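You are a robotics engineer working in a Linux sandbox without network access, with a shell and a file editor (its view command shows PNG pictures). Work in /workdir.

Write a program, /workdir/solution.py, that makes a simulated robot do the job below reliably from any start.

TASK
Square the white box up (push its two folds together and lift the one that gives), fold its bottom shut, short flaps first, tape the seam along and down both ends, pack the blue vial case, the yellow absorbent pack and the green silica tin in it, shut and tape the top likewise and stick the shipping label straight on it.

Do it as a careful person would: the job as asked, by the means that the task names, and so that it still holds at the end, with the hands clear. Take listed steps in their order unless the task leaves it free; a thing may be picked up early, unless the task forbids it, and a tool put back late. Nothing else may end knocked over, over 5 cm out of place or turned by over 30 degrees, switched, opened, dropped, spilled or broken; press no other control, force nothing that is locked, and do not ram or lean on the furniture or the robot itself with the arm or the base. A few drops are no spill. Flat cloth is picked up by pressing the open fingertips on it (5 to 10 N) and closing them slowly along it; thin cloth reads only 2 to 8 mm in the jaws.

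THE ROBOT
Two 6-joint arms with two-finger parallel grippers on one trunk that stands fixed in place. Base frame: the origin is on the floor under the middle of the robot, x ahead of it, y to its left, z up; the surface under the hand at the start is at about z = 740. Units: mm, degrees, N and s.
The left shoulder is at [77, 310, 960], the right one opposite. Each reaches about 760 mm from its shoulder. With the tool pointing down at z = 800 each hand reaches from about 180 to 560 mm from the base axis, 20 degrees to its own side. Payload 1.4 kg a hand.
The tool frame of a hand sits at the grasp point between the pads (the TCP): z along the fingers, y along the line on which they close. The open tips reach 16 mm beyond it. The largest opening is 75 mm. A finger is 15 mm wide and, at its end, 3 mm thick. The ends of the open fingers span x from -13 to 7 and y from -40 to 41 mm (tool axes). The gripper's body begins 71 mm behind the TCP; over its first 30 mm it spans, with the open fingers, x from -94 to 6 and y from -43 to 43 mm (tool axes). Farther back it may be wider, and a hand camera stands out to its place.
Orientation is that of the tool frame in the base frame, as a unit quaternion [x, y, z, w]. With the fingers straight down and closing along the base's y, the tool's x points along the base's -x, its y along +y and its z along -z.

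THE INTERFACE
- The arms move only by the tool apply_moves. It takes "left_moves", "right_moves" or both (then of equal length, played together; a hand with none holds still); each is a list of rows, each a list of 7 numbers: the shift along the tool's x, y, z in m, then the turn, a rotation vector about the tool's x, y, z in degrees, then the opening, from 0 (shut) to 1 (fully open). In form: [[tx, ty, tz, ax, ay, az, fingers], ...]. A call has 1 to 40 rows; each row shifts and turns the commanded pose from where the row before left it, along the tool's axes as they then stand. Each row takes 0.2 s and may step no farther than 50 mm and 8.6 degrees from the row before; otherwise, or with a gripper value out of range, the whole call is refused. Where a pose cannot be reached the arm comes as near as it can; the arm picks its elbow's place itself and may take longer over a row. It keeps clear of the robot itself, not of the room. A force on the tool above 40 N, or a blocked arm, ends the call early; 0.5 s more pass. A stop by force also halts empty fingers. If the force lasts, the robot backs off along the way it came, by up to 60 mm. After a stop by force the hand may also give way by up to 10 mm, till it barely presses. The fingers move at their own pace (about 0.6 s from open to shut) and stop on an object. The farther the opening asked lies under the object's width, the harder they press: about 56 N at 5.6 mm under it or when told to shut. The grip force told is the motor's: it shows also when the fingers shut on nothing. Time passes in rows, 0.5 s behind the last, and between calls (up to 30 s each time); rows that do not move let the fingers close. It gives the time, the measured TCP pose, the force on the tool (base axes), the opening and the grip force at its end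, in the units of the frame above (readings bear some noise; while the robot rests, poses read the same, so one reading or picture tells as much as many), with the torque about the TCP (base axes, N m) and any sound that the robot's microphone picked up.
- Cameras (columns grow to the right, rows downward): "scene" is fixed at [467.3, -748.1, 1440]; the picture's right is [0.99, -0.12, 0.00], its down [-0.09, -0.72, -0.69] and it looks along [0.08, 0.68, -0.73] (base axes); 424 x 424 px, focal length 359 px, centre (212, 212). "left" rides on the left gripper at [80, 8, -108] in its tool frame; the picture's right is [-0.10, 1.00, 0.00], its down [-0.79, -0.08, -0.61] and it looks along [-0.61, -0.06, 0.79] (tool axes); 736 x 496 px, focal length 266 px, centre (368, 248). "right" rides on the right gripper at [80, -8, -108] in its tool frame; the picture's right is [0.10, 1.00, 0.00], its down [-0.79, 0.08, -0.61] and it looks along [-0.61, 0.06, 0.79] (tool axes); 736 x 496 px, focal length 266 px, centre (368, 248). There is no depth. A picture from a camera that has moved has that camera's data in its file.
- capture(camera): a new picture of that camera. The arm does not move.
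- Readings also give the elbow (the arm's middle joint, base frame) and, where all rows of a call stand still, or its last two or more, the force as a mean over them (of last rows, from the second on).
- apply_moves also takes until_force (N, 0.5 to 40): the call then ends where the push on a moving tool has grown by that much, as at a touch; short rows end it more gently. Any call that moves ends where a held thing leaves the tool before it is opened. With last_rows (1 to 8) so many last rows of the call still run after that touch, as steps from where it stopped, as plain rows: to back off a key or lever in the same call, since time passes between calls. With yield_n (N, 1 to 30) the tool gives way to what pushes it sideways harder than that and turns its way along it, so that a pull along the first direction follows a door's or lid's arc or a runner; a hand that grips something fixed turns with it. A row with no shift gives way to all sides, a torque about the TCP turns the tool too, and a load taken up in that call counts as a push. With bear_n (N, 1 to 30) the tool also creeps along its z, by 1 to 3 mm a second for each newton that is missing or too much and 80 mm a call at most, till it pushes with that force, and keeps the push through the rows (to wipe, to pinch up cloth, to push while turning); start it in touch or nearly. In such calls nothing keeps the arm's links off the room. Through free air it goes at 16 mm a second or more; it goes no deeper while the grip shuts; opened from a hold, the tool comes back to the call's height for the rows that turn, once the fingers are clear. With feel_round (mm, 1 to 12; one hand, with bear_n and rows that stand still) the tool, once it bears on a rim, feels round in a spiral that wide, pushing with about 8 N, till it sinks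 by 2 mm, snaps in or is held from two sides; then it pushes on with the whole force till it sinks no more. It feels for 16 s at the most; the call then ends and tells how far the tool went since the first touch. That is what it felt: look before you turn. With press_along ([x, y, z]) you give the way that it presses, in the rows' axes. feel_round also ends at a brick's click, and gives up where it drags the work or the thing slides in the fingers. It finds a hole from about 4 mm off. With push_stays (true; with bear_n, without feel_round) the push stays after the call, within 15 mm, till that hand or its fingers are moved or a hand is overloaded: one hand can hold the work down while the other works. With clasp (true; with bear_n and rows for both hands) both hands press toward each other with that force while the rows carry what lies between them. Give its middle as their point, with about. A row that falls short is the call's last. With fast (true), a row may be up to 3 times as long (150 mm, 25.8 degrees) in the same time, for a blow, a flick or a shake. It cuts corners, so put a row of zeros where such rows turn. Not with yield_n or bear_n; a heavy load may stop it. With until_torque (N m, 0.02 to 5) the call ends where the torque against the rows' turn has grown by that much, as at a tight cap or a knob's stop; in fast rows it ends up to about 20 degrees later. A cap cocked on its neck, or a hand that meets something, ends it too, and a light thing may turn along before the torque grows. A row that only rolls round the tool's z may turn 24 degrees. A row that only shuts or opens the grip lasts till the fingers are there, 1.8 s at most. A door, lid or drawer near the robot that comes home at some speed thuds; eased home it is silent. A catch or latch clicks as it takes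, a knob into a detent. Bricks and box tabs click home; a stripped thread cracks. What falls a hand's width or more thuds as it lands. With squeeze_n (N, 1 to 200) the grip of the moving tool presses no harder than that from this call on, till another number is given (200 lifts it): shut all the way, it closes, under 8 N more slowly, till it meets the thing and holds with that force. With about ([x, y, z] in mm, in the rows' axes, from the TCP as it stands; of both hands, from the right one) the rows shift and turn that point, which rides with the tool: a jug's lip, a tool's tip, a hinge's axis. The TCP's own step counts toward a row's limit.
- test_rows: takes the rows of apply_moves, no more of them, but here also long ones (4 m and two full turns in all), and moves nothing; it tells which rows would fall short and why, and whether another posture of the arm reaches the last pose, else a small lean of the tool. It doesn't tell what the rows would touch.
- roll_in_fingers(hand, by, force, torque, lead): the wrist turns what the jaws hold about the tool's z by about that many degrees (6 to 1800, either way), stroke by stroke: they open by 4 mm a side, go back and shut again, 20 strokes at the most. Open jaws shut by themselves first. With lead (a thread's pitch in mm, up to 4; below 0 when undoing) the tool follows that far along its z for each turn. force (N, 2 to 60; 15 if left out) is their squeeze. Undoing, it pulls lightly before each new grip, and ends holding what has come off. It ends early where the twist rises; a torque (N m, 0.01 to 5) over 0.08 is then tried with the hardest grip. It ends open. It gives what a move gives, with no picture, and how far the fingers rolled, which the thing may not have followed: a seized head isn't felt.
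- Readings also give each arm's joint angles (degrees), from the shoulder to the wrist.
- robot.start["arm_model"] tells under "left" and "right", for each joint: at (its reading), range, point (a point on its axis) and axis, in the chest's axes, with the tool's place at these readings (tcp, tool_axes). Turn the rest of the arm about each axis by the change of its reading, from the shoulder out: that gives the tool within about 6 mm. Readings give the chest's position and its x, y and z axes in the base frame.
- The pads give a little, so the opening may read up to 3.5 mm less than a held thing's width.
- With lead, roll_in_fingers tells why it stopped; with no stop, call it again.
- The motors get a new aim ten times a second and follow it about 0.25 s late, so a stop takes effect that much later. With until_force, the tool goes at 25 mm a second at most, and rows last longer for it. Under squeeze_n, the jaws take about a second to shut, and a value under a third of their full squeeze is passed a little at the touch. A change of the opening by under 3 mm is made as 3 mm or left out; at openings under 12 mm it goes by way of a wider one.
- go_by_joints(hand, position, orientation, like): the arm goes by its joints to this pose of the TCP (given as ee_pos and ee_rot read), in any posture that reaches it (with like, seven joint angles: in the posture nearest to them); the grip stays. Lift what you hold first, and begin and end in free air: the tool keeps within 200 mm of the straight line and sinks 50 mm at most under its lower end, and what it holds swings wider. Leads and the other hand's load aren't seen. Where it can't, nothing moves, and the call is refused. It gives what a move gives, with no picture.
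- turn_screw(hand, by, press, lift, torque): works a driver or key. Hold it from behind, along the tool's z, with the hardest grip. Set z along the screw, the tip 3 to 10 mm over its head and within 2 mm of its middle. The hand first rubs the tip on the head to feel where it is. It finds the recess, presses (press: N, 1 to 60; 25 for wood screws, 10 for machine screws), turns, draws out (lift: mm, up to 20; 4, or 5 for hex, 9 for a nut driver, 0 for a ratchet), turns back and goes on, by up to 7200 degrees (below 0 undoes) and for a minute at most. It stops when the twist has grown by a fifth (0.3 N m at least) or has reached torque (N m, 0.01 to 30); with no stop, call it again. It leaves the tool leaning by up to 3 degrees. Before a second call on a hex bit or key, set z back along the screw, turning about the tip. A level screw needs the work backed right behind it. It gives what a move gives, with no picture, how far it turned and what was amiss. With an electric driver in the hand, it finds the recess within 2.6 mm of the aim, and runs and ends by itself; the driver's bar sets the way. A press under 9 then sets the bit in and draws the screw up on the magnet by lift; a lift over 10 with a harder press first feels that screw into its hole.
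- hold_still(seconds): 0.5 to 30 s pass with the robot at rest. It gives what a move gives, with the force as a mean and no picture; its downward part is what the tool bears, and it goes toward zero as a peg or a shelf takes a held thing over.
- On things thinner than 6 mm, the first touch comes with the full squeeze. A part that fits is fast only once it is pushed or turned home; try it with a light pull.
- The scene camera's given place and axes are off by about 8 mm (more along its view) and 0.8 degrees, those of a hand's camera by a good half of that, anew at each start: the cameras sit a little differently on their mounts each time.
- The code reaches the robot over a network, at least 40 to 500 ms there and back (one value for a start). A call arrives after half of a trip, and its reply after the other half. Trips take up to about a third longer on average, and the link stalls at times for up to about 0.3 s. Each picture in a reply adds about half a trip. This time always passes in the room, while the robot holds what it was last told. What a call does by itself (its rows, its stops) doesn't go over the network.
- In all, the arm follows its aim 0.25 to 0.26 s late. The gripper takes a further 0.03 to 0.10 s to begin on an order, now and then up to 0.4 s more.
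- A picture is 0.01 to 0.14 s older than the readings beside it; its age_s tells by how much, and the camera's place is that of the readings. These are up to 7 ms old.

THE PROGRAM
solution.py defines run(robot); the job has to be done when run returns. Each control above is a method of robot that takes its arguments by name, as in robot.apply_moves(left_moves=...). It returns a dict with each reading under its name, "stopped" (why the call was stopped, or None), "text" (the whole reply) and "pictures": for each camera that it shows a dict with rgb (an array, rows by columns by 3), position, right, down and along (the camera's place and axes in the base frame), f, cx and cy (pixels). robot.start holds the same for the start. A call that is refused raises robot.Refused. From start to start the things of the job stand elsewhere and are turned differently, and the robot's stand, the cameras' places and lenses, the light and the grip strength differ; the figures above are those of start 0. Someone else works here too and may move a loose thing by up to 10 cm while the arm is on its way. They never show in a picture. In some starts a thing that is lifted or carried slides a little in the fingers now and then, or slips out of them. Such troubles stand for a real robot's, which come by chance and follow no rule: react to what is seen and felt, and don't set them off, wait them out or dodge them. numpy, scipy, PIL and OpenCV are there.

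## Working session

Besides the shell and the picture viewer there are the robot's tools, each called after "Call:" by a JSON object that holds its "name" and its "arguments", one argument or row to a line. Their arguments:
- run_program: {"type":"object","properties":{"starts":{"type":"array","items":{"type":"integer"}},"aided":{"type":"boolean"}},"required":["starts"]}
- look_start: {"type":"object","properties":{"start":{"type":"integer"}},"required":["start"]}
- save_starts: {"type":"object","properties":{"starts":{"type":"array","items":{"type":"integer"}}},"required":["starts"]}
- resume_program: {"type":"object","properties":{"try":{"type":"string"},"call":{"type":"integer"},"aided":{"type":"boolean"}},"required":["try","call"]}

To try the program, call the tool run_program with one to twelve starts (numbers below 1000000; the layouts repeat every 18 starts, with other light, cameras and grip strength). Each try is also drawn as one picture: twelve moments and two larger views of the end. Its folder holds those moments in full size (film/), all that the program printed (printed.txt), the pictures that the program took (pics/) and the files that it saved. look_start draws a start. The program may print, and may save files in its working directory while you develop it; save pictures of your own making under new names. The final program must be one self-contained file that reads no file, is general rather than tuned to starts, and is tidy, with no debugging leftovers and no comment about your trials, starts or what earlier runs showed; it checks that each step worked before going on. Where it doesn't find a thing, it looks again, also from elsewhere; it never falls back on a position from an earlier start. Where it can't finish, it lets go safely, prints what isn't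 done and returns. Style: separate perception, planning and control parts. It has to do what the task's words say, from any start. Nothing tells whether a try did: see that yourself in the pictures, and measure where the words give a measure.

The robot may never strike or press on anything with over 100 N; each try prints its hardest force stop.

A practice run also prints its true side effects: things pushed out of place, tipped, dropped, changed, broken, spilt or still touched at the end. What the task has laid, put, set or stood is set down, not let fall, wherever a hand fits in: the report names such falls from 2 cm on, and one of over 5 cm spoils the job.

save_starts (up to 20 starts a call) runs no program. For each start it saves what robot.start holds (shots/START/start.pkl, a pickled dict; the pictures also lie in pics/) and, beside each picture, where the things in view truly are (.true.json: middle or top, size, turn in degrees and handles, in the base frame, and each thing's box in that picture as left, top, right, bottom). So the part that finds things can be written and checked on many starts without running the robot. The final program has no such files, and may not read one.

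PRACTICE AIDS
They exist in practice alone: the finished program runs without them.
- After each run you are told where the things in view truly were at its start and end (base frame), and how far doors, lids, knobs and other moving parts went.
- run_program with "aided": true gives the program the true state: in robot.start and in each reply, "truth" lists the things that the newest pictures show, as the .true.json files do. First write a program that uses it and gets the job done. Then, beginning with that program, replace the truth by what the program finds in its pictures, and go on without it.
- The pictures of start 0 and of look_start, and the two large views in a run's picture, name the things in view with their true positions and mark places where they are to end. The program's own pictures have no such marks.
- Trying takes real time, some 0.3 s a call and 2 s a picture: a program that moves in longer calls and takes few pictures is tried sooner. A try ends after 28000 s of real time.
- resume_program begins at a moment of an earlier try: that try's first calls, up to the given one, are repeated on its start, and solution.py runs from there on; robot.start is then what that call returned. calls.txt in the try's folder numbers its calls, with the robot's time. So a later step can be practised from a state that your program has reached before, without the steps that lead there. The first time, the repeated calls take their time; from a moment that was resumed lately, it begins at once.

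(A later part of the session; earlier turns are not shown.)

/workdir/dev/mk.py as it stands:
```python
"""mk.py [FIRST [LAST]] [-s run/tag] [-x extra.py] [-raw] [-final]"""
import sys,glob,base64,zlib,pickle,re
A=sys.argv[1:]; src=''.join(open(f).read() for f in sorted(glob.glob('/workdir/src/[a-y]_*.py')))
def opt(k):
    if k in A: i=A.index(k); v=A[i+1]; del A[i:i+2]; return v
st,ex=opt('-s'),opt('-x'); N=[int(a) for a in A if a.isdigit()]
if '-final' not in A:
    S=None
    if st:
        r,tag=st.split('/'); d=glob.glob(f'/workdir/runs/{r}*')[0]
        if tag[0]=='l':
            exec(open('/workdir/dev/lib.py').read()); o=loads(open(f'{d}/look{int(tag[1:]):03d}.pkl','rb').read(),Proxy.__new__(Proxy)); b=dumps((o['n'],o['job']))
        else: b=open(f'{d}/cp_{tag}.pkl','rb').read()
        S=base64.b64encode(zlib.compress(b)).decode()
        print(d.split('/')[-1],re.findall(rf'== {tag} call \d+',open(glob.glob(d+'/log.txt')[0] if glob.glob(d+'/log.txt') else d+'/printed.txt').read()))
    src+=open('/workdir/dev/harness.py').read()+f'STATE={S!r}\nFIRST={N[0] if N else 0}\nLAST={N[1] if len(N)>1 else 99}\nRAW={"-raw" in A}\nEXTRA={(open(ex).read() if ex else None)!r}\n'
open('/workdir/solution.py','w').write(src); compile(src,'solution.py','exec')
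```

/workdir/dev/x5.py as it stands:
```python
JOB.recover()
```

```bash
cd /workdir && export OMP_NUM_THREADS=1; cut -c1-150 runs/161_start164/log.txt; python dev/mk.py 6 8 -s 160_start164/r575 -x dev/x5.py
```

```text
== r415 call 415 t=0
  [425] box (403,-28,83) tip0 lean0 [0,0,0,0] T  1s
  [428] l case (488,287,10) T  2s
== 6 call 428 t=825
   pack the blue vial case
 packing  w4.6 1s  
  [434] t pack (471,277,-62) T  0s
  [434] l case (486,287,10) T  0s
  [438] l case (486,287,10) T  0s
  [445] box (403,-27,83) tip0 lean0 [0,0,0,0] T  1s
 peering  w0.2 0s  
  [455] box (402,-27,83) tip0 lean0 [0,0,0,0] T  1s
== 7 call 457 t=876
   pack the yellow absorbent pack
 FAIL packing (401,41,101) marg1@above6=5 body1@lower8=6 feeder/0@take2=9
 setting_aside  w4.9 1s  feeder/0@take2=5
  [463] t pack (473,272,-63) T  0s
  [467] t pack (475,271,-63) T  0s
  [479] t pack (430,455,-1) T  0s
 packing ->(437,117,125) w1.3 2s  
 shifting  w0.7 1s  
  [485] box (404,-30,82) tip0 lean0 [0,0,0,0] T  1s
  [492] t pack NOT FOUND, guess (430,455,-1) T  0s
  [492] box (436,124,123) tip0 lean0 [0,0,0,0] T  1s
 packing  w0.9 0s  
  [498] t pack (429,454,-1) T  0s
  [502] t pack (430,453,-1) T  0s
  [509] box (436,121,123) tip0 lean0 [0,0,0,0] T  1s
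 peering  w0.0 0s  
  [519] box (431,120,124) tip0 lean0 [0,0,0,0] T  1s
== 8 call 521 t=991
END cpu 33
160_start164 ['== r575 call 575']
```

Call:
{"name": "resume_program", "arguments": {
  "try": "160_start164",
  "call": 575
}}

```text
start 164: the program ran to its end; ended at 1292 s after 122 calls; force stops 0; side effects: none; picture: runs/162_start164/film.png
truly, at the start (base frame, mm): white box middle [479.0, -13.0, 742.0], turned -67.0 degrees; blue vial case middle [423.0, 171.0, 759.0], turned 1.0 degrees; white box inside top [437.0, -30.0, 818.0], turned -67.0 degrees; yellow absorbent pack middle [462.0, 286.0, 755.0], turned 118.0 degrees; green silica tin middle [464.0, -350.0, 758.0], turned -80.0 degrees; shipping label middle [583.0, 311.0, 815.0], turned -76.0 degrees; white box left bottom flap middle [387.0, -13.0, 748.0], turned to 0.0 degrees (shut 90.0, open 0.0); white box front bottom flap middle [397.0, -47.0, 742.0], turned to 0.0 degrees (shut 90.0, open 0.0); white box back bottom flap middle [454.0, -185.0, 751.0], turned to 0.0 degrees (shut 90.0, open 0.0); white box left wall middle [465.0, 20.0, 748.0], turned to 2.0 degrees (shut 90.0, open 0.0); white box back wall middle [536.0, -151.0, 751.0], turned to 178.0 degrees (shut 90.0, open 0.0); white box left top flap middle [544.0, 52.0, 748.0], turned to 0.0 degrees (shut 90.0, open 0.0); white box front top flap middle [561.0, 21.0, 742.0], turned to 0.0 degrees (shut 90.0, open 0.0); white box back top flap middle [618.0, -117.0, 751.0], turned to 0.0 degrees (shut 90.0, open 0.0)
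truly, at the end (base frame, mm): white box middle [473.0, 47.0, 792.0], turned -72.0 degrees; blue vial case middle [440.0, 36.0, 766.0], turned -62.0 degrees; white box inside top [399.0, 24.0, 748.0], turned -72.0 degrees; yellow absorbent pack middle [371.0, -4.0, 761.0], turned 109.0 degrees; green silica tin middle [464.0, -350.0, 758.0], turned -80.0 degrees; shipping label middle [583.0, 311.0, 815.0], turned -76.0 degrees; white box front top flap middle [468.0, 46.0, 881.0], turned to 7.9 degrees (shut 90.0, open 0.0); white box back top flap middle [327.0, -1.0, 881.0], turned to 1.3 degrees (shut 90.0, open 0.0); white box right top flap middle [433.0, -83.0, 877.0], turned to 1.4 degrees (shut 90.0, open 0.0); white box left top flap middle [365.0, 130.0, 877.0], turned to -1.2 degrees (shut 90.0, open 0.0); white box back wall middle [327.0, -1.0, 792.0], turned to 90.7 degrees (shut 90.0, open 0.0); white box right wall middle [433.0, -84.0, 792.0], turned to 89.3 degrees (shut 90.0, open 0.0); white box left wall middle [366.0, 130.0, 792.0], turned to 89.3 degrees (shut 90.0, open 0.0); white box back bottom flap middle [363.0, 11.0, 742.0], turned to 90.2 degrees (shut 90.0, open 0.0); white box front bottom flap middle [436.0, 36.0, 742.0], turned to 90.1 degrees (shut 90.0, open 0.0); white box right bottom flap middle [422.0, -47.0, 746.0], turned to 89.8 degrees (shut 90.0, open 0.0)
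truly, parts that move: white box left bottom flap turns from 90 (shut) to 0 (open) degrees: 0 at the start, 0 to 89.9 on the way, 89.8 at the end; white box front bottom flap turns from 90 (shut) to 0 (open) degrees: 0 at the start, 0 to 90.2 on the way, 90.1 at the end; white box back bottom flap turns from 90 (shut) to 0 (open) degrees: 0 at the start, 0 to 90.2 on the way, 90.2 at the end; white box left wall turns from 90 (shut) to 0 (open) degrees: 2 at the start, 2 to 89.3 on the way, 89.3 at the end; white box back wall turns from 90 (shut) to 0 (open) degrees: 178 at the start, 90.7 to 178 on the way, 90.7 at the end; white box left top flap turns from 90 (shut) to 0 (open) degrees: 0 at the start, -1.2 to 2.4 on the way, -1.2 at the end; white box front top flap turns from 90 (shut) to 0 (open) degrees: 0 at the start, 0 to 7.9 on the way, 7.9 at the end; white box back top flap turns from 90 (shut) to 0 (open) degrees: 0 at the start, 0 to 1.3 on the way, 1.3 at the end
== r575 call 575 t=0
  [585] box (401,-29,83) tip0 lean0 [0,0,0,0] T  1s
== 6 call 585 t=1106
   pack the blue vial case
 packing  w0.0 0s  
  [591] l case (437,284,38) T  2s
 FAIL packing (408,62,79) feeder/0@take2=8
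 setting_aside  w0.0 0s  
  [597] l case (438,285,39) T  0s
  [601] l case (438,284,39) T  0s
  [613] l case (429,455,-1) T  0s
 packing  w0.2 0s  
  [619] l case (427,453,-1) T  0s
  [623] t pack (398,236,-52) T  0s
  [623] l case (428,454,-1) T  0s
  [630] box (401,-30,83) tip0 lean0 [0,0,0,0] T  1s
 peering  w0.2 0s  
  [640] box (402,-27,83) tip0 lean0 [0,0,0,0] T  1s
== 7 call 642 t=1195
   pack the yellow absorbent pack
 packing ->(418,7,111) w6.4 4s  marg1@above6=4 body1@lower8=6
 shifting  w1.6 2s  
  [648] box (404,-29,82) tip0 lean0 [0,0,0,0] T  1s
  [655] t pack (400,240,-47) T  0s
  [655] box (423,19,114) tip0 lean0 [0,0,0,0] T  0s
 packing ->(413,7,109) w6.2 3s  marg1@above6=4 body1@leave10=6
 shifting  w1.1 2s  
  [661] box (422,18,114) tip0 lean0 [0,0,0,0] T  1s
  [668] box (412,5,107) tip0 lean0 [0,0,0,0] T  1s
 packing  w6.7 4s  marg1@above6=5 body1@lower9=7
  [674] t pack (400,239,-51) T  0s
  [678] t pack (401,237,-51) T  0s
  [685] box (410,4,107) tip0 lean0 [0,0,0,0] T  1s
 peering  w0.1 0s  
  [695] box (402,13,107) tip0 lean0 [0,0,0,0] T  1s
== 8 call 697 t=1292
END cpu 40
```

```bash
cd /workdir && cut -c1-150 runs/162_start164/log.txt
```

```text
== r575 call 575 t=0
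  [585] box (401,-29,83) tip0 lean0 [0,0,0,0] T  1s
== 6 call 585 t=1106
   pack the blue vial case
 packing  w0.0 0s  
  [591] l case (437,284,38) T  2s
 FAIL packing (408,62,79) feeder/0@take2=8
 setting_aside  w0.0 0s  
  [597] l case (438,285,39) T  0s
  [601] l case (438,284,39) T  0s
  [613] l case (429,455,-1) T  0s
 packing  w0.2 0s  
  [619] l case (427,453,-1) T  0s
  [623] t pack (398,236,-52) T  0s
  [623] l case (428,454,-1) T  0s
  [630] box (401,-30,83) tip0 lean0 [0,0,0,0] T  1s
 peering  w0.2 0s  
  [640] box (402,-27,83) tip0 lean0 [0,0,0,0] T  1s
== 7 call 642 t=1195
   pack the yellow absorbent pack
 packing ->(418,7,111) w6.4 4s  marg1@above6=4 body1@lower8=6
 shifting  w1.6 2s  
  [648] box (404,-29,82) tip0 lean0 [0,0,0,0] T  1s
  [655] t pack (400,240,-47) T  0s
  [655] box (423,19,114) tip0 lean0 [0,0,0,0] T  0s
 packing ->(413,7,109) w6.2 3s  marg1@above6=4 body1@leave10=6
 shifting  w1.1 2s  
  [661] box (422,18,114) tip0 lean0 [0,0,0,0] T  1s
  [668] box (412,5,107) tip0 lean0 [0,0,0,0] T  1s
 packing  w6.7 4s  marg1@above6=5 body1@lower9=7
  [674] t pack (400,239,-51) T  0s
  [678] t pack (401,237,-51) T  0s
  [685] box (410,4,107) tip0 lean0 [0,0,0,0] T  1s
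 peering  w0.1 0s  
  [695] box (402,13,107) tip0 lean0 [0,0,0,0] T  1s
== 8 call 697 t=1292
END cpu 40
```

```bash
cd /workdir && export OMP_NUM_THREADS=1; cp -r src src_162; python dev/mk.py && python dev/lint.py
```

```text
unused []
dups []
3092 lines
```

Call:
{"name": "run_program", "arguments": {
  "starts": [168,169,170,171,173,174,175,176,177,178]
}}

```text
start 168: the program ran to its end; ended at 1415 s after 662 calls; force stops 0; side effects: none; picture: runs/163_start168/film.png
truly, at the start (base frame, mm): white box middle [445.0, 25.0, 742.0], turned -90.0 degrees; blue vial case middle [594.0, 175.0, 759.0], turned -166.0 degrees; white box inside top [400.0, 25.0, 818.0], turned -90.0 degrees; yellow absorbent pack middle [339.0, 218.0, 755.0], turned 116.0 degrees; green silica tin middle [350.0, -315.0, 758.0], turned -90.0 degrees; shipping label middle [565.0, 290.0, 815.0], turned -90.0 degrees; white box back bottom flap middle [356.0, -125.0, 751.0], turned to 0.0 degrees (shut 90.0, open 0.0); white box right bottom flap middle [360.0, -160.0, 744.0], turned to -0.0 degrees (shut 90.0, open 0.0); white box back wall middle [445.0, -125.0, 751.0], turned to 178.0 degrees (shut 90.0, open 0.0); white box front bottom flap middle [356.0, 25.0, 742.0], turned to 0.0 degrees (shut 90.0, open 0.0); white box right wall middle [445.0, -160.0, 744.0], turned to 2.0 degrees (shut 90.0, open 0.0); white box left bottom flap middle [360.0, 60.0, 748.0], turned to 0.0 degrees (shut 90.0, open 0.0); white box left wall middle [445.0, 60.0, 748.0], turned to 2.0 degrees (shut 90.0, open 0.0); white box back top flap middle [534.0, -125.0, 751.0], turned to 0.0 degrees (shut 90.0, open 0.0); white box right top flap middle [530.0, -160.0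, 744.0], turned to -0.0 degrees (shut 90.0, open 0.0); white box front top flap middle [534.0, 25.0, 742.0], turned to 0.0 degrees (shut 90.0, open 0.0)
truly, at the end (base frame, mm): white box middle [554.0, -117.0, 792.0], turned -42.0 degrees; shipping label middle [486.0, -196.0, 845.0], turned -133.0 degrees; white box back top flap middle [478.0, -204.0, 843.0], turned to 90.3 degrees (shut 90.0, open 0.0); white box left top flap middle [449.0, -125.0, 839.0], turned to 90.0 degrees (shut 90.0, open 0.0); white box back wall middle [452.0, -232.0, 792.0], turned to 90.9 degrees (shut 90.0, open 0.0); white box left wall middle [420.0, -99.0, 792.0], turned to 89.1 degrees (shut 90.0, open 0.0); white box front top flap middle [528.0, -145.0, 843.0], turned to 90.2 degrees (shut 90.0, open 0.0); white box right top flap middle [557.0, -224.0, 839.0], turned to 90.0 degrees (shut 90.0, open 0.0); red tape gun middle [479.0, -397.0, 769.0], turned 11.0 degrees; white box right wall middle [586.0, -250.0, 792.0], turned to 89.1 degrees (shut 90.0, open 0.0); label feeder middle [591.0, 290.0, 777.0], turned -90.0 degrees
truly, parts that move: white box back bottom flap turns from 90 (shut) to 0 (open) degrees: 0 at the start, -1.4 to 90.3 on the way, 90 at the end; white box right bottom flap turns from 90 (shut) to 0 (open) degrees: -0 at the start, -0.2 to 134.8 on the way, 89.7 at the end; white box back wall turns from 90 (shut) to 0 (open) degrees: 178 at the start, 45.8 to 178 on the way, 90.9 at the end; white box front bottom flap turns from 90 (shut) to 0 (open) degrees: 0 at the start, -0.5 to 90.3 on the way, 90 at the end; white box right wall turns from 90 (shut) to 0 (open) degrees: 2 at the start, 2 to 134.2 on the way, 89.1 at the end; white box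 left bottom flap turns from 90 (shut) to 0 (open) degrees: 0 at the start, -1.7 to 152.7 on the way, 89.7 at the end; white box left wall turns from 90 (shut) to 0 (open) degrees: 2 at the start, 2 to 134.2 on the way, 89.1 at the end; white box back top flap turns from 90 (shut) to 0 (open) degrees: 0 at the start, 0 to 90.3 on the way, 90.3 at the end
[341]  FAIL packing (420,0,90) marg1@lift5=4 body1@leave10=9 feeder/0@take2=11
[341]  FAIL setting_aside (602,171,13) feeder/0@take2=8
[662] END cpu 182

start 169: the program ran to its end; ended at 1503 s after 673 calls; force stops 0; side effects: none; picture: runs/163_start169/film.png
truly, at the start (base frame, mm): white box middle [489.0, 38.0, 742.0], turned -109.0 degrees; blue vial case middle [489.0, 252.0, 759.0], turned 105.0 degrees; white box inside top [446.0, 53.0, 818.0], turned -109.0 degrees; yellow absorbent pack middle [377.0, 250.0, 755.0], turned -12.0 degrees; green silica tin middle [418.0, -256.0, 758.0], turned -96.0 degrees; shipping label middle [611.0, 263.0, 815.0], turned -80.0 degrees; white box back bottom flap middle [356.0, -75.0, 751.0], turned to 0.0 degrees (shut 90.0, open 0.0); white box right bottom flap middle [348.0, -109.0, 744.0], turned to -0.0 degrees (shut 90.0, open 0.0); white box back wall middle [440.0, -104.0, 751.0], turned to 178.0 degrees (shut 90.0, open 0.0); white box front bottom flap middle [405.0, 67.0, 742.0], turned to 0.0 degrees (shut 90.0, open 0.0); white box back top flap middle [524.0, -133.0, 751.0], turned to 0.0 degrees (shut 90.0, open 0.0); white box left bottom flap middle [420.0, 99.0, 748.0], turned to 0.0 degrees (shut 90.0, open 0.0); white box left wall middle [500.0, 71.0, 748.0], turned to 2.0 degrees (shut 90.0, open 0.0); white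 box front top flap middle [573.0, 9.0, 742.0], turned to 0.0 degrees (shut 90.0, open 0.0); white box left top flap middle [580.0, 44.0, 748.0], turned to 0.0 degrees (shut 90.0, open 0.0); red tape gun middle [558.0, -354.0, 769.0], turned 0.0 degrees
truly, at the end (base frame, mm): white box middle [543.0, -7.0, 792.0], turned -65.0 degrees; shipping label middle [443.0, -57.0, 845.0], turned -153.0 degrees; white box back top flap middle [439.0, -59.0, 843.0], turned to 90.2 degrees (shut 90.0, open 0.0); white box back wall middle [404.0, -75.0, 792.0], turned to 91.4 degrees (shut 90.0, open 0.0); white box left top flap middle [443.0, 26.0, 839.0], turned to 89.9 degrees (shut 90.0, open 0.0); white box left wall middle [427.0, 60.0, 792.0], turned to 88.6 degrees (shut 90.0, open 0.0); white box right top flap middle [504.0, -108.0, 839.0], turned to 89.9 degrees (shut 90.0, open 0.0); white box right wall middle [520.0, -143.0, 792.0], turned to 88.6 degrees (shut 90.0, open 0.0); white box front top flap middle [508.0, -23.0, 843.0], turned to 90.2 degrees (shut 90.0, open 0.0); white box back bottom flap middle [439.0, -59.0, 742.0], turned to 90.0 degrees (shut 90.0, open 0.0); red tape gun middle [559.0, -354.0, 769.0], turned 0.0 degrees; label feeder middle [636.0, 268.0, 777.0], turned -80.0 degrees
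truly, parts that move: white box back bottom flap turns from 90 (shut) to 0 (open) degrees: 0 at the start, -1.1 to 90.3 on the way, 90 at the end; white box right bottom flap turns from 90 (shut) to 0 (open) degrees: -0 at the start, -0.4 to 133.3 on the way, 89.7 at the end; white box back wall turns from 90 (shut) to 0 (open) degrees: 178 at the start, 47.4 to 178 on the way, 91.4 at the end; white box front bottom flap turns from 90 (shut) to 0 (open) degrees: 0 at the start, -0.1 to 90.3 on the way, 90 at the end; white box back top flap turns from 90 (shut) to 0 (open) degrees: 0 at the start, 0 to 90.3 on the way, 90.2 at the end; white box left bottom flap turns from 90 (shut) to 0 (open) degrees: 0 at the start, -1 to 151.9 on the way, 89.7 at the end; white box left wall turns from 90 (shut) to 0 (open) degrees: 2 at the start, 2 to 132.6 on the way, 88.6 at the end; white box front top flap turns from 90 (shut) to 0 (open) degrees: 0 at the start, -1.4 to 90.3 on the way, 90.2 at the end
[673] END cpu 190

start 170: the program ran to its end; ended at 1440 s after 645 calls; force stops 0; side effects: none; picture: runs/163_start170/film.png
truly, at the start (base frame, mm): blue vial case middle [363.0, 235.0, 759.0], turned -110.0 degrees; white box inside top [422.0, 5.0, 818.0], turned -112.0 degrees; yellow absorbent pack middle [465.0, 426.0, 755.0], turned -24.0 degrees; green silica tin middle [313.0, -290.0, 758.0], turned -86.0 degrees; shipping label middle [485.0, 254.0, 815.0], turned -72.0 degrees; white box back bottom flap middle [325.0, -118.0, 751.0], turned to 0.0 degrees (shut 90.0, open 0.0); white box right bottom flap middle [316.0, -152.0, 744.0], turned to -0.0 degrees (shut 90.0, open 0.0); white box front bottom flap middle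 [381.0, 22.0, 742.0], turned to 0.0 degrees (shut 90.0, open 0.0); label feeder middle [510.0, 262.0, 777.0], turned -72.0 degrees; white box left bottom flap middle [398.0, 53.0, 748.0], turned to 0.0 degrees (shut 90.0, open 0.0); white box back wall middle [408.0, -151.0, 751.0], turned to 178.0 degrees (shut 90.0, open 0.0); white box right wall middle [395.0, -183.0, 744.0], turned to 2.0 degrees (shut 90.0, open 0.0); white box left wall middle [477.0, 21.0, 748.0], turned to 2.0 degrees (shut 90.0, open 0.0); white box back top flap middle [490.0, -184.0, 751.0], turned to 0.0 degrees (shut 90.0, open 0.0); white box right top flap middle [474.0, -215.0, 744.0], turned to -0.0 degrees (shut 90.0, open 0.0); white box front top flap middle [546.0, -44.0, 742.0], turned to 0.0 degrees (shut 90.0, open 0.0)
truly, at the end (base frame, mm): white box middle [552.0, -131.0, 792.0], turned -46.0 degrees; shipping label middle [477.0, -210.0, 845.0], turned -135.0 degrees; white box back top flap middle [472.0, -214.0, 843.0], turned to 90.3 degrees (shut 90.0, open 0.0); white box left top flap middle [447.0, -133.0, 839.0], turned to 90.0 degrees (shut 90.0, open 0.0); white box back wall middle [444.0, -241.0, 792.0], turned to 91.2 degrees (shut 90.0, open 0.0); white box left wall middle [420.0, -106.0, 792.0], turned to 88.8 degrees (shut 90.0, open 0.0); white box front top flap middle [525.0, -158.0, 843.0], turned to 90.3 degrees (shut 90.0, open 0.0); white box right top flap middle [549.0, -239.0, 839.0], turned to 90.0 degrees (shut 90.0, open 0.0); label feeder middle [510.0, 262.0, 777.0], turned -72.0 degrees; white box back bottom flap middle [472.0, -214.0, 742.0], turned to 90.0 degrees (shut 90.0, open 0.0); white box right wall middle [576.0, -266.0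, 792.0], turned to 88.8 degrees (shut 90.0, open 0.0); red tape gun middle [557.0, -411.0, 769.0], turned -6.0 degrees
truly, parts that move: white box back bottom flap turns from 90 (shut) to 0 (open) degrees: 0 at the start, -1.5 to 90.3 on the way, 90 at the end; white box right bottom flap turns from 90 (shut) to 0 (open) degrees: -0 at the start, -0.3 to 135 on the way, 89.7 at the end; white box front bottom flap turns from 90 (shut) to 0 (open) degrees: 0 at the start, -1.5 to 90.3 on the way, 90 at the end; white box left bottom flap turns from 90 (shut) to 0 (open) degrees: 0 at the start, -0.5 to 150.9 on the way, 89.7 at the end; white box back wall turns from 90 (shut) to 0 (open) degrees: 178 at the start, 47.2 to 178 on the way, 91.2 at the end; white box right wall turns from 90 (shut) to 0 (open) degrees: 2 at the start, 2 to 90.4 on the way, 88.8 at the end; white box left wall turns from 90 (shut) to 0 (open) degrees: 2 at the start, 2 to 132.8 on the way, 88.8 at the end; white box back top flap turns from 90 (shut) to 0 (open) degrees: 0 at the start, 0 to 90.3 on the way, 90.3 at the end
[645] END cpu 156

start 171: the program ran to its end; ended at 1279 s after 664 calls; force stops 0; side effects: none; picture: runs/163_start171/film.png
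truly, at the start (base frame, mm): white box middle [469.0, -30.0, 742.0], turned -100.0 degrees; blue vial case middle [522.0, 163.0, 759.0], turned -77.0 degrees; white box inside top [425.0, -23.0, 818.0], turned -100.0 degrees; yellow absorbent pack middle [420.0, 164.0, 755.0], turned -8.0 degrees; green silica tin middle [500.0, -321.0, 758.0], turned -121.0 degrees; shipping label middle [586.0, 293.0, 815.0], turned -76.0 degrees; white box back bottom flap middle [356.0, -163.0, 751.0], turned to 0.0 degrees (shut 90.0, open 0.0); white box right bottom flap middle [354.0, -198.0, 744.0], turned to -0.0 degrees (shut 90.0, open 0.0); white box front bottom flap middle [382.0, -15.0, 742.0], turned to 0.0 degrees (shut 90.0, open 0.0); white box left bottom flap middle [392.0, 19.0, 748.0], turned to 0.0 degrees (shut 90.0, open 0.0); white box back wall middle [444.0, -178.0, 751.0], turned to 178.0 degrees (shut 90.0, open 0.0); white box left wall middle [475.0, 4.0, 748.0], turned to 2.0 degrees (shut 90.0, open 0.0); white box back top flap middle [531.0, -193.0, 751.0], turned to 0.0 degrees (shut 90.0, open 0.0); white box front top flap middle [557.0, -46.0, 742.0], turned to 0.0 degrees (shut 90.0, open 0.0); white box left top flap middle [559.0, -10.0, 748.0], turned to 0.0 degrees (shut 90.0, open 0.0); label feeder middle [611.0, 299.0, 777.0], turned -76.0 degrees
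truly, at the end (base frame, mm): white box middle [546.0, -114.0, 792.0], turned -44.0 degrees; shipping label middle [475.0, -196.0, 845.0], turned -133.0 degrees; white box back top flap middle [468.0, -200.0, 843.0], turned to 90.3 degrees (shut 90.0, open 0.0); white box left top flap middle [441.0, -120.0, 839.0], turned to 90.0 degrees (shut 90.0, open 0.0); white box back wall middle [442.0, -227.0, 792.0], turned to 91.0 degrees (shut 90.0, open 0.0); white box left wall middle [412.0, -94.0, 792.0], turned to 89.0 degrees (shut 90.0, open 0.0); white box front top flap middle [519.0, -142.0, 843.0], turned to 90.3 degrees (shut 90.0, open 0.0); white box right top flap middle [547.0, -222.0, 839.0], turned to 90.0 degrees (shut 90.0, open 0.0); white box right wall middle [575.0, -248.0, 792.0], turned to 89.0 degrees (shut 90.0, open 0.0); label feeder middle [611.0, 299.0, 777.0], turned -76.0 degrees; red tape gun middle [559.0, -491.0, 769.0], turned 10.0 degrees
truly, parts that move: white box back bottom flap turns from 90 (shut) to 0 (open) degrees: 0 at the start, -1.4 to 90.3 on the way, 90 at the end; white box right bottom flap turns from 90 (shut) to 0 (open) degrees: -0 at the start, -0.2 to 131.7 on the way, 89.7 at the end; white box front bottom flap turns from 90 (shut) to 0 (open) degrees: 0 at the start, 0 to 90.3 on the way, 90 at the end; white box left bottom flap turns from 90 (shut) to 0 (open) degrees: 0 at the start, -0.6 to 152.6 on the way, 89.7 at the end; white box back wall turns from 90 (shut) to 0 (open) degrees: 178 at the start, 45.2 to 178 on the way, 91 at the end; white box left wall turns from 90 (shut) to 0 (open) degrees: 2 at the start, 2 to 134.8 on the way, 89 at the end; white box back top flap turns from 90 (shut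) to 0 (open) degrees: 0 at the start, 0 to 90.3 on the way, 90.3 at the end; white box front top flap turns from 90 (shut) to 0 (open) degrees: 0 at the start, -7.9 to 90.3 on the way, 90.3 at the end
[664] END cpu 154

start 173: the program ran to its end; ended at 1331 s after 662 calls; force stops 0; side effects: none; picture: runs/163_start173/film.png
truly, at the start (base frame, mm): white box middle [522.0, 157.0, 742.0], turned -80.0 degrees; blue vial case middle [495.0, 439.0, 759.0], turned -166.0 degrees; white box inside top [478.0, 149.0, 818.0], turned -80.0 degrees; yellow absorbent pack middle [380.0, 366.0, 755.0], turned -58.0 degrees; green silica tin middle [520.0, -168.0, 758.0], turned -86.0 degrees; shipping label middle [627.0, 423.0, 815.0], turned -80.0 degrees; white box back bottom flap middle [462.0, -6.0, 751.0], turned to 0.0 degrees (shut 90.0, open 0.0); white box front bottom flap middle [435.0, 141.0, 742.0], turned to 0.0 degrees (shut 90.0, open 0.0); white box right bottom flap middle [472.0, -40.0, 744.0], turned to -0.0 degrees (shut 90.0, open 0.0); white box left bottom flap middle [432.0, 176.0, 748.0], turned to 0.0 degrees (shut 90.0, open 0.0); white box back wall middle [549.0, 10.0, 751.0], turned to 178.0 degrees (shut 90.0, open 0.0); white box left wall middle [516.0, 192.0, 748.0], turned to 2.0 degrees (shut 90.0, open 0.0); white box back top flap middle [637.0, 26.0, 751.0], turned to 0.0 degrees (shut 90.0, open 0.0); white box front top flap middle [610.0, 173.0, 742.0], turned to 0.0 degrees (shut 90.0, open 0.0); white box left top flap middle [599.0, 207.0, 748.0], turned to 0.0 degrees (shut 90.0, open 0.0)
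truly, at the end (base frame, mm): white box middle [545.0, -10.0, 792.0], turned -65.0 degrees; shipping label middle [446.0, -57.0, 845.0], turned -155.0 degrees; white box back top flap middle [441.0, -60.0, 843.0], turned to 90.3 degrees (shut 90.0, open 0.0); white box back wall middle [406.0, -76.0, 792.0], turned to 90.9 degrees (shut 90.0, open 0.0); white box left top flap middle [445.0, 24.0, 839.0], turned to 90.0 degrees (shut 90.0, open 0.0); white box left wall middle [428.0, 59.0, 792.0], turned to 89.1 degrees (shut 90.0, open 0.0); white box right top flap middle [506.0, -110.0, 839.0], turned to 90.0 degrees (shut 90.0, open 0.0); white box right wall middle [522.0, -144.0, 792.0], turned to 89.1 degrees (shut 90.0, open 0.0); white box front top flap middle [510.0, -26.0, 843.0], turned to 90.2 degrees (shut 90.0, open 0.0); white box back bottom flap middle [441.0, -60.0, 742.0], turned to 90.0 degrees (shut 90.0, open 0.0); red tape gun middle [568.0, -303.0, 769.0], turned 21.0 degrees
truly, parts that move: white box back bottom flap turns from 90 (shut) to 0 (open) degrees: 0 at the start, -1.5 to 90.3 on the way, 90 at the end; white box front bottom flap turns from 90 (shut) to 0 (open) degrees: 0 at the start, -1.5 to 90.3 on the way, 90 at the end; white box right bottom flap turns from 90 (shut) to 0 (open) degrees: -0 at the start, -0.8 to 134.4 on the way, 89.7 at the end; white box left bottom flap turns from 90 (shut) to 0 (open) degrees: 0 at the start, -0.2 to 152.6 on the way, 89.7 at the end; white box back wall turns from 90 (shut) to 0 (open) degrees: 178 at the start, 45.7 to 178 on the way, 90.9 at the end; white box left wall turns from 90 (shut) to 0 (open) degrees: 2 at the start, 2 to 134.3 on the way, 89.1 at the end; white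 box back top flap turns from 90 (shut) to 0 (open) degrees: 0 at the start, 0 to 90.3 on the way, 90.3 at the end; white box front top flap turns from 90 (shut) to 0 (open) degrees: 0 at the start, -6 to 90.3 on the way, 90.2 at the end
[662] END cpu 190

start 174: the program ran to its end; ended at 1247 s after 632 calls; force stops 0; side effects: none; picture: runs/163_start174/film.png
truly, at the start (base frame, mm): white box middle [445.0, -75.0, 742.0], turned -90.0 degrees; blue vial case middle [428.0, 196.0, 759.0], turned 84.0 degrees; white box inside top [400.0, -75.0, 818.0], turned -90.0 degrees; yellow absorbent pack middle [333.0, 262.0, 755.0], turned -173.0 degrees; green silica tin middle [350.0, -415.0, 758.0], turned -90.0 degrees; shipping label middle [565.0, 190.0, 815.0], turned -90.0 degrees; white box front bottom flap middle [356.0, -75.0, 742.0], turned to 0.0 degrees (shut 90.0, open 0.0); white box left bottom flap middle [360.0, -40.0, 748.0], turned to 0.0 degrees (shut 90.0, open 0.0); white box back bottom flap middle [356.0, -225.0, 751.0], turned to 0.0 degrees (shut 90.0, open 0.0); white box left wall middle [445.0, -40.0, 748.0], turned to 2.0 degrees (shut 90.0, open 0.0); white box right bottom flap middle [360.0, -260.0, 744.0], turned to -0.0 degrees (shut 90.0, open 0.0); white box back wall middle [445.0, -225.0, 751.0], turned to 178.0 degrees (shut 90.0, open 0.0); white box right wall middle [445.0, -260.0, 744.0], turned to 2.0 degrees (shut 90.0, open 0.0); white box left top flap middle [530.0, -40.0, 748.0], turned to 0.0 degrees (shut 90.0, open 0.0); white box front top flap middle [534.0, -75.0, 742.0], turned to 0.0 degrees (shut 90.0, open 0.0); white box back top flap middle [534.0, -225.0, 751.0],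 turned to 0.0 degrees (shut 90.0, open 0.0)
truly, at the end (base frame, mm): white box middle [563.0, -130.0, 792.0], turned -46.0 degrees; shipping label middle [490.0, -203.0, 845.0], turned -136.0 degrees; white box back top flap middle [481.0, -213.0, 843.0], turned to 90.3 degrees (shut 90.0, open 0.0); white box left top flap middle [457.0, -132.0, 839.0], turned to 90.0 degrees (shut 90.0, open 0.0); white box back wall middle [454.0, -239.0, 792.0], turned to 90.8 degrees (shut 90.0, open 0.0); white box left wall middle [430.0, -105.0, 792.0], turned to 89.2 degrees (shut 90.0, open 0.0); white box front top flap middle [535.0, -157.0, 843.0], turned to 90.2 degrees (shut 90.0, open 0.0); white box right top flap middle [560.0, -238.0, 839.0], turned to 90.0 degrees (shut 90.0, open 0.0); white box right wall middle [587.0, -265.0, 792.0], turned to 89.2 degrees (shut 90.0, open 0.0); label feeder middle [591.0, 190.0, 777.0], turned -90.0 degrees; red tape gun middle [474.0, -496.0, 769.0], turned 11.0 degrees
truly, parts that move: white box front bottom flap turns from 90 (shut) to 0 (open) degrees: 0 at the start, -1.5 to 90.3 on the way, 90 at the end; white box left bottom flap turns from 90 (shut) to 0 (open) degrees: 0 at the start, -1.4 to 151.6 on the way, 89.7 at the end; white box back bottom flap turns from 90 (shut) to 0 (open) degrees: 0 at the start, -1.5 to 90.3 on the way, 90 at the end; white box left wall turns from 90 (shut) to 0 (open) degrees: 2 at the start, 2 to 132.4 on the way, 89.2 at the end; white box right bottom flap turns from 90 (shut) to 0 (open) degrees: -0 at the start, -1.8 to 134.9 on the way, 89.7 at the end; white box back wall turns from 90 (shut) to 0 (open) degrees: 178 at the start, 47.6 to 178 on the way, 90.8 at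 the end; white box right wall turns from 90 (shut) to 0 (open) degrees: 2 at the start, 2 to 132.4 on the way, 89.2 at the end; white box left top flap turns from 90 (shut) to 0 (open) degrees: 0 at the start, -1.4 to 150.6 on the way, 90 at the end
[632] END cpu 143

start 175: the program ran to its end; ended at 1431 s after 693 calls; force stops 0; side effects: none; picture: runs/163_start175/film.png
truly, at the start (base frame, mm): white box middle [446.0, 158.0, 742.0], turned -92.0 degrees; blue vial case middle [506.0, 449.0, 759.0], turned 71.0 degrees; white box inside top [402.0, 160.0, 818.0], turned -92.0 degrees; yellow absorbent pack middle [381.0, 355.0, 755.0], turned 88.0 degrees; green silica tin middle [397.0, -228.0, 758.0], turned -85.0 degrees; shipping label middle [638.0, 315.0, 815.0], turned -94.0 degrees; white box back bottom flap middle [351.0, 12.0, 751.0], turned to 0.0 degrees (shut 90.0, open 0.0); white box left bottom flap middle [363.0, 197.0, 748.0], turned to 0.0 degrees (shut 90.0, open 0.0); white box front bottom flap middle [358.0, 162.0, 742.0], turned to 0.0 degrees (shut 90.0, open 0.0); white box left wall middle [448.0, 193.0, 748.0], turned to 2.0 degrees (shut 90.0, open 0.0); white box back wall middle [440.0, 8.0, 751.0], turned to 178.0 degrees (shut 90.0, open 0.0); white box left top flap middle [533.0, 190.0, 748.0], turned to 0.0 degrees (shut 90.0, open 0.0); white box back top flap middle [529.0, 5.0, 751.0], turned to 0.0 degrees (shut 90.0, open 0.0); white box front top flap middle [535.0, 154.0, 742.0], turned to 0.0 degrees (shut 90.0, open 0.0); label feeder middle [663.0, 313.0, 777.0], turned -94.0 degrees
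truly, at the end (base frame, mm): white box middle [548.0, -8.0, 792.0], turned -64.0 degrees; shipping label middle [450.0, -55.0, 845.0], turned -155.0 degrees; white box back top flap middle [445.0, -61.0, 843.0], turned to 90.3 degrees (shut 90.0, open 0.0); white box back wall middle [410.0, -77.0, 792.0], turned to 91.2 degrees (shut 90.0, open 0.0); white box right top flap middle [510.0, -109.0, 839.0], turned to 90.0 degrees (shut 90.0, open 0.0); white box left top flap middle [448.0, 24.0, 839.0], turned to 90.0 degrees (shut 90.0, open 0.0); white box left wall middle [431.0, 58.0, 792.0], turned to 88.8 degrees (shut 90.0, open 0.0); white box right wall middle [527.0, -143.0, 792.0], turned to 88.8 degrees (shut 90.0, open 0.0); white box front top flap middle [513.0, -24.0, 843.0], turned to 90.2 degrees (shut 90.0, open 0.0); white box back bottom flap middle [445.0, -61.0, 742.0], turned to 90.0 degrees (shut 90.0, open 0.0); red tape gun middle [576.0, -275.0, 769.0], turned 28.0 degrees; label feeder middle [663.0, 313.0, 777.0], turned -94.0 degrees
truly, parts that move: white box back bottom flap turns from 90 (shut) to 0 (open) degrees: 0 at the start, -1.5 to 90.3 on the way, 90 at the end; white box left bottom flap turns from 90 (shut) to 0 (open) degrees: 0 at the start, -1.2 to 153 on the way, 89.7 at the end; white box front bottom flap turns from 90 (shut) to 0 (open) degrees: 0 at the start, -1.5 to 90.3 on the way, 90 at the end; white box left wall turns from 90 (shut) to 0 (open) degrees: 2 at the start, 2 to 133.6 on the way, 88.8 at the end; white box back wall turns from 90 (shut) to 0 (open) degrees: 178 at the start, 46.4 to 178 on the way, 91.2 at the end; white box left top flap turns from 90 (shut) to 0 (open) degrees: 0 at the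 start, -1.5 to 150.5 on the way, 90 at the end; white box back top flap turns from 90 (shut) to 0 (open) degrees: 0 at the start, 0 to 90.3 on the way, 90.3 at the end; white box front top flap turns from 90 (shut) to 0 (open) degrees: 0 at the start, -4.1 to 90.3 on the way, 90.2 at the end
[693] END cpu 208

start 176: the program ran to its end; ended at 1625 s after 661 calls; force stops 0; side effects: none; picture: runs/163_start176/film.png
truly, at the start (base frame, mm): white box middle [455.0, -44.0, 742.0], turned -83.0 degrees; blue vial case middle [514.0, 340.0, 759.0], turned 24.0 degrees; white box inside top [410.0, -49.0, 818.0], turned -83.0 degrees; yellow absorbent pack middle [352.0, 200.0, 755.0], turned -90.0 degrees; green silica tin middle [313.0, -320.0, 758.0], turned -84.0 degrees; shipping label middle [446.0, 176.0, 815.0], turned -99.0 degrees; white box front bottom flap middle [366.0, -55.0, 742.0], turned to 0.0 degrees (shut 90.0, open 0.0); white box back bottom flap middle [384.0, -203.0, 751.0], turned to 0.0 degrees (shut 90.0, open 0.0); white box left bottom flap middle [366.0, -19.0, 748.0], turned to 0.0 degrees (shut 90.0, open 0.0); white box right bottom flap middle [392.0, -238.0, 744.0], turned to -0.0 degrees (shut 90.0, open 0.0); white box back wall middle [472.0, -193.0, 751.0], turned to 178.0 degrees (shut 90.0, open 0.0); white box left wall middle [451.0, -9.0, 748.0], turned to 2.0 degrees (shut 90.0, open 0.0); white box right wall middle [476.0, -228.0, 744.0], turned to 2.0 degrees (shut 90.0, open 0.0); white box front top flap middle [543.0, -34.0, 742.0], turned to 0.0 degrees (shut 90.0, open 0.0); white box left top flap middle [535.0, 0.0, 748.0], turned to 0.0 degrees (shut 90.0, open 0.0); white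 box back top flap middle [560.0, -183.0, 751.0], turned to 0.0 degrees (shut 90.0, open 0.0)
truly, at the end (base frame, mm): white box middle [531.0, -108.0, 792.0], turned -60.0 degrees; shipping label middle [437.0, -161.0, 845.0], turned -150.0 degrees; white box back top flap middle [433.0, -168.0, 843.0], turned to 90.2 degrees (shut 90.0, open 0.0); white box back wall middle [400.0, -188.0, 792.0], turned to 91.0 degrees (shut 90.0, open 0.0); white box left top flap middle [429.0, -84.0, 839.0], turned to 89.9 degrees (shut 90.0, open 0.0); white box right top flap middle [502.0, -212.0, 839.0], turned to 89.9 degrees (shut 90.0, open 0.0); white box front top flap middle [498.0, -127.0, 843.0], turned to 90.2 degrees (shut 90.0, open 0.0); label feeder middle [472.0, 172.0, 777.0], turned -99.0 degrees; white box back bottom flap middle [433.0, -168.0, 742.0], turned to 90.0 degrees (shut 90.0, open 0.0); white box left wall middle [409.0, -51.0, 792.0], turned to 89.0 degrees (shut 90.0, open 0.0); white box right wall middle [521.0, -245.0, 792.0], turned to 89.0 degrees (shut 90.0, open 0.0); red tape gun middle [564.0, -463.0, 769.0], turned -5.0 degrees
truly, parts that move: white box front bottom flap turns from 90 (shut) to 0 (open) degrees: 0 at the start, -0.7 to 90.3 on the way, 90 at the end; white box back bottom flap turns from 90 (shut) to 0 (open) degrees: 0 at the start, -1.4 to 90.3 on the way, 90 at the end; white box left bottom flap turns from 90 (shut) to 0 (open) degrees: 0 at the start, -1 to 150.3 on the way, 89.7 at the end; white box right bottom flap turns from 90 (shut) to 0 (open) degrees: -0 at the start, -0.2 to 135.2 on the way, 89.7 at the end; white box back wall turns from 90 (shut) to 0 (open) degrees: 178 at the start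, 45 to 178 on the way, 91 at the end; white box left wall turns from 90 (shut) to 0 (open) degrees: 2 at the start, 2 to 135 on the way, 89 at the end; white box right wall turns from 90 (shut) to 0 (open) degrees: 2 at the start, 2 to 95.6 on the way, 89 at the end; white box front top flap turns from 90 (shut) to 0 (open) degrees: 0 at the start, -4.9 to 90.3 on the way, 90.2 at the end
[355]  FAIL packing (360,-16,97) marg1@above6=3 body1@leave10=5 feeder/0@take2=10
[355]  FAIL setting_aside (352,207,-90) xtures/0@leave15=4 feeder/0@rising4=6
[661] END cpu 199

start 177: the program ran to its end; ended at 1558 s after 697 calls; force stops 0; side effects: none; picture: runs/163_start177/film.png
truly, at the start (base frame, mm): white box middle [445.0, 125.0, 742.0], turned -90.0 degrees; blue vial case middle [632.0, 219.0, 759.0], turned 148.0 degrees; white box inside top [400.0, 125.0, 818.0], turned -90.0 degrees; yellow absorbent pack middle [339.0, 291.0, 755.0], turned -93.0 degrees; green silica tin middle [350.0, -215.0, 758.0], turned -90.0 degrees; shipping label middle [565.0, 390.0, 815.0], turned -90.0 degrees; white box back bottom flap middle [356.0, -25.0, 751.0], turned to 0.0 degrees (shut 90.0, open 0.0); white box left bottom flap middle [360.0, 160.0, 748.0], turned to 0.0 degrees (shut 90.0, open 0.0); white box right bottom flap middle [360.0, -60.0, 744.0], turned to -0.0 degrees (shut 90.0, open 0.0); white box left wall middle [445.0, 160.0, 748.0], turned to 2.0 degrees (shut 90.0, open 0.0); white box front bottom flap middle [356.0, 125.0, 742.0], turned to 0.0 degrees (shut 90.0, open 0.0); white box back wall middle [445.0, -25.0, 751.0], turned to 178.0 degrees (shut 90.0, open 0.0); white box right wall middle [445.0, -60.0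, 744.0], turned to 2.0 degrees (shut 90.0, open 0.0); white box left top flap middle [530.0, 160.0, 748.0], turned to 0.0 degrees (shut 90.0, open 0.0); white box front top flap middle [534.0, 125.0, 742.0], turned to 0.0 degrees (shut 90.0, open 0.0); white box back top flap middle [534.0, -25.0, 751.0], turned to 0.0 degrees (shut 90.0, open 0.0)
truly, at the end (base frame, mm): white box middle [557.0, -60.0, 792.0], turned -37.0 degrees; shipping label middle [493.0, -144.0, 845.0], turned -127.0 degrees; white box back top flap middle [488.0, -153.0, 843.0], turned to 90.3 degrees (shut 90.0, open 0.0); white box left top flap middle [453.0, -77.0, 839.0], turned to 89.9 degrees (shut 90.0, open 0.0); white box back wall middle [465.0, -184.0, 792.0], turned to 90.9 degrees (shut 90.0, open 0.0); white box left wall middle [422.0, -54.0, 792.0], turned to 89.1 degrees (shut 90.0, open 0.0); white box front top flap middle [534.0, -91.0, 843.0], turned to 90.2 degrees (shut 90.0, open 0.0); red tape gun middle [470.0, -300.0, 769.0], turned 11.0 degrees; white box right top flap middle [569.0, -167.0, 839.0], turned to 90.0 degrees (shut 90.0, open 0.0); white box right wall middle [600.0, -190.0, 792.0], turned to 89.1 degrees (shut 90.0, open 0.0); label feeder middle [591.0, 390.0, 777.0], turned -90.0 degrees
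truly, parts that move: white box back bottom flap turns from 90 (shut) to 0 (open) degrees: 0 at the start, -1.5 to 90.3 on the way, 90 at the end; white box left bottom flap turns from 90 (shut) to 0 (open) degrees: 0 at the start, 0 to 150.4 on the way, 89.7 at the end; white box right bottom flap turns from 90 (shut) to 0 (open) degrees: -0 at the start, -0.1 to 135.1 on the way, 89.7 at the end; white box left wall turns from 90 (shut) to 0 (open) degrees: 2 at the start, 2 to 133.7 on the way, 89.1 at the end; white box front bottom flap turns from 90 (shut) to 0 (open) degrees: 0 at the start, -1.5 to 90.3 on the way, 90 at the end; white box back wall turns from 90 (shut) to 0 (open) degrees: 178 at the start, 46.3 to 178 on the way, 90.9 at the end; white box right wall turns from 90 (shut) to 0 (open) degrees: 2 at the start, 2 to 133.7 on the way, 89.1 at the end; white box left top flap turns from 90 (shut) to 0 (open) degrees: 0 at the start, -0.9 to 149.6 on the way, 89.9 at the end
[362]  FAIL packing (418,-33,64) marg1@lift5=4 body1@lower8=12
[697] END cpu 172

start 178: the program ran to its end; ended at 1324 s after 653 calls; force stops 0; side effects: none; picture: runs/163_start178/film.png
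truly, at the start (base frame, mm): blue vial case middle [437.0, 341.0, 759.0], turned -73.0 degrees; white box inside top [447.0, -62.0, 818.0], turned -107.0 degrees; yellow absorbent pack middle [385.0, 146.0, 755.0], turned 150.0 degrees; green silica tin middle [390.0, -367.0, 758.0], turned -58.0 degrees; shipping label middle [706.0, 212.0, 815.0], turned -106.0 degrees; white box left bottom flap middle [419.0, -17.0, 748.0], turned to 0.0 degrees (shut 90.0, open 0.0); white box back bottom flap middle [360.0, -193.0, 751.0], turned to 0.0 degrees (shut 90.0, open 0.0); white box front bottom flap middle [404.0, -49.0, 742.0], turned to 0.0 degrees (shut 90.0, open 0.0); white box right bottom flap middle [354.0, -227.0, 744.0], turned to -0.0 degrees (shut 90.0, open 0.0); white box back wall middle [445.0, -219.0, 751.0], turned to 178.0 degrees (shut 90.0, open 0.0); white box left wall middle [500.0, -42.0, 748.0], turned to 2.0 degrees (shut 90.0, open 0.0); white box right wall middle [435.0, -252.0, 744.0], turned to 2.0 degrees (shut 90.0, open 0.0); white box back top flap middle [530.0, -245.0, 751.0], turned to 0.0 degrees (shut 90.0, open 0.0); white box right top flap middle [516.0, -277.0, 744.0], turned to -0.0 degrees (shut 90.0, open 0.0); white box left top flap middle [581.0, -67.0, 748.0], turned to 0.0 degrees (shut 90.0, open 0.0); white box front top flap middle [574.0, -102.0, 742.0], turned to 0.0 degrees (shut 90.0, open 0.0)
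truly, at the end (base frame, mm): white box middle [553.0, -122.0, 792.0], turned -49.0 degrees; shipping label middle [471.0, -196.0, 845.0], turned -139.0 degrees; white box back top flap middle [467.0, -199.0, 843.0], turned to 90.3 degrees (shut 90.0, open 0.0); white box left top flap middle [448.0, -117.0, 839.0], turned to 90.0 degrees (shut 90.0, open 0.0); white box back wall middle [438.0, -225.0, 792.0], turned to 90.8 degrees (shut 90.0, open 0.0); white box left wall middle [422.0, -89.0, 792.0], turned to 89.2 degrees (shut 90.0, open 0.0); white box front top flap middle [524.0, -147.0, 843.0], turned to 90.3 degrees (shut 90.0, open 0.0); white box right top flap middle [544.0, -229.0, 839.0], turned to 90.0 degrees (shut 90.0, open 0.0); white box back bottom flap middle [467.0, -199.0, 742.0], turned to 90.0 degrees (shut 90.0, open 0.0); white box right wall middle [569.0, -258.0, 792.0], turned to 89.2 degrees (shut 90.0, open 0.0)
truly, parts that move: white box left bottom flap turns from 90 (shut) to 0 (open) degrees: 0 at the start, -0.7 to 151.2 on the way, 89.7 at the end; white box back bottom flap turns from 90 (shut) to 0 (open) degrees: 0 at the start, -1.1 to 90.3 on the way, 90 at the end; white box front bottom flap turns from 90 (shut) to 0 (open) degrees: 0 at the start, 0 to 90.3 on the way, 90 at the end; white box right bottom flap turns from 90 (shut) to 0 (open) degrees: -0 at the start, -1 to 132.4 on the way, 89.7 at the end; white box back wall turns from 90 (shut) to 0 (open) degrees: 178 at the start, 45.4 to 178 on the way, 90.8 at the end; white box left wall turns from 90 (shut) to 0 (open) degrees: 2 at the start, 2 to 134.6 on the way, 89.2 at the end; white box right wall turns from 90 (shut) to 0 (open) degrees: 2 at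 the start, 2 to 134.6 on the way, 89.2 at the end; white box back top flap turns from 90 (shut) to 0 (open) degrees: 0 at the start, 0 to 90.3 on the way, 90.3 at the end
[653] END cpu 173
```

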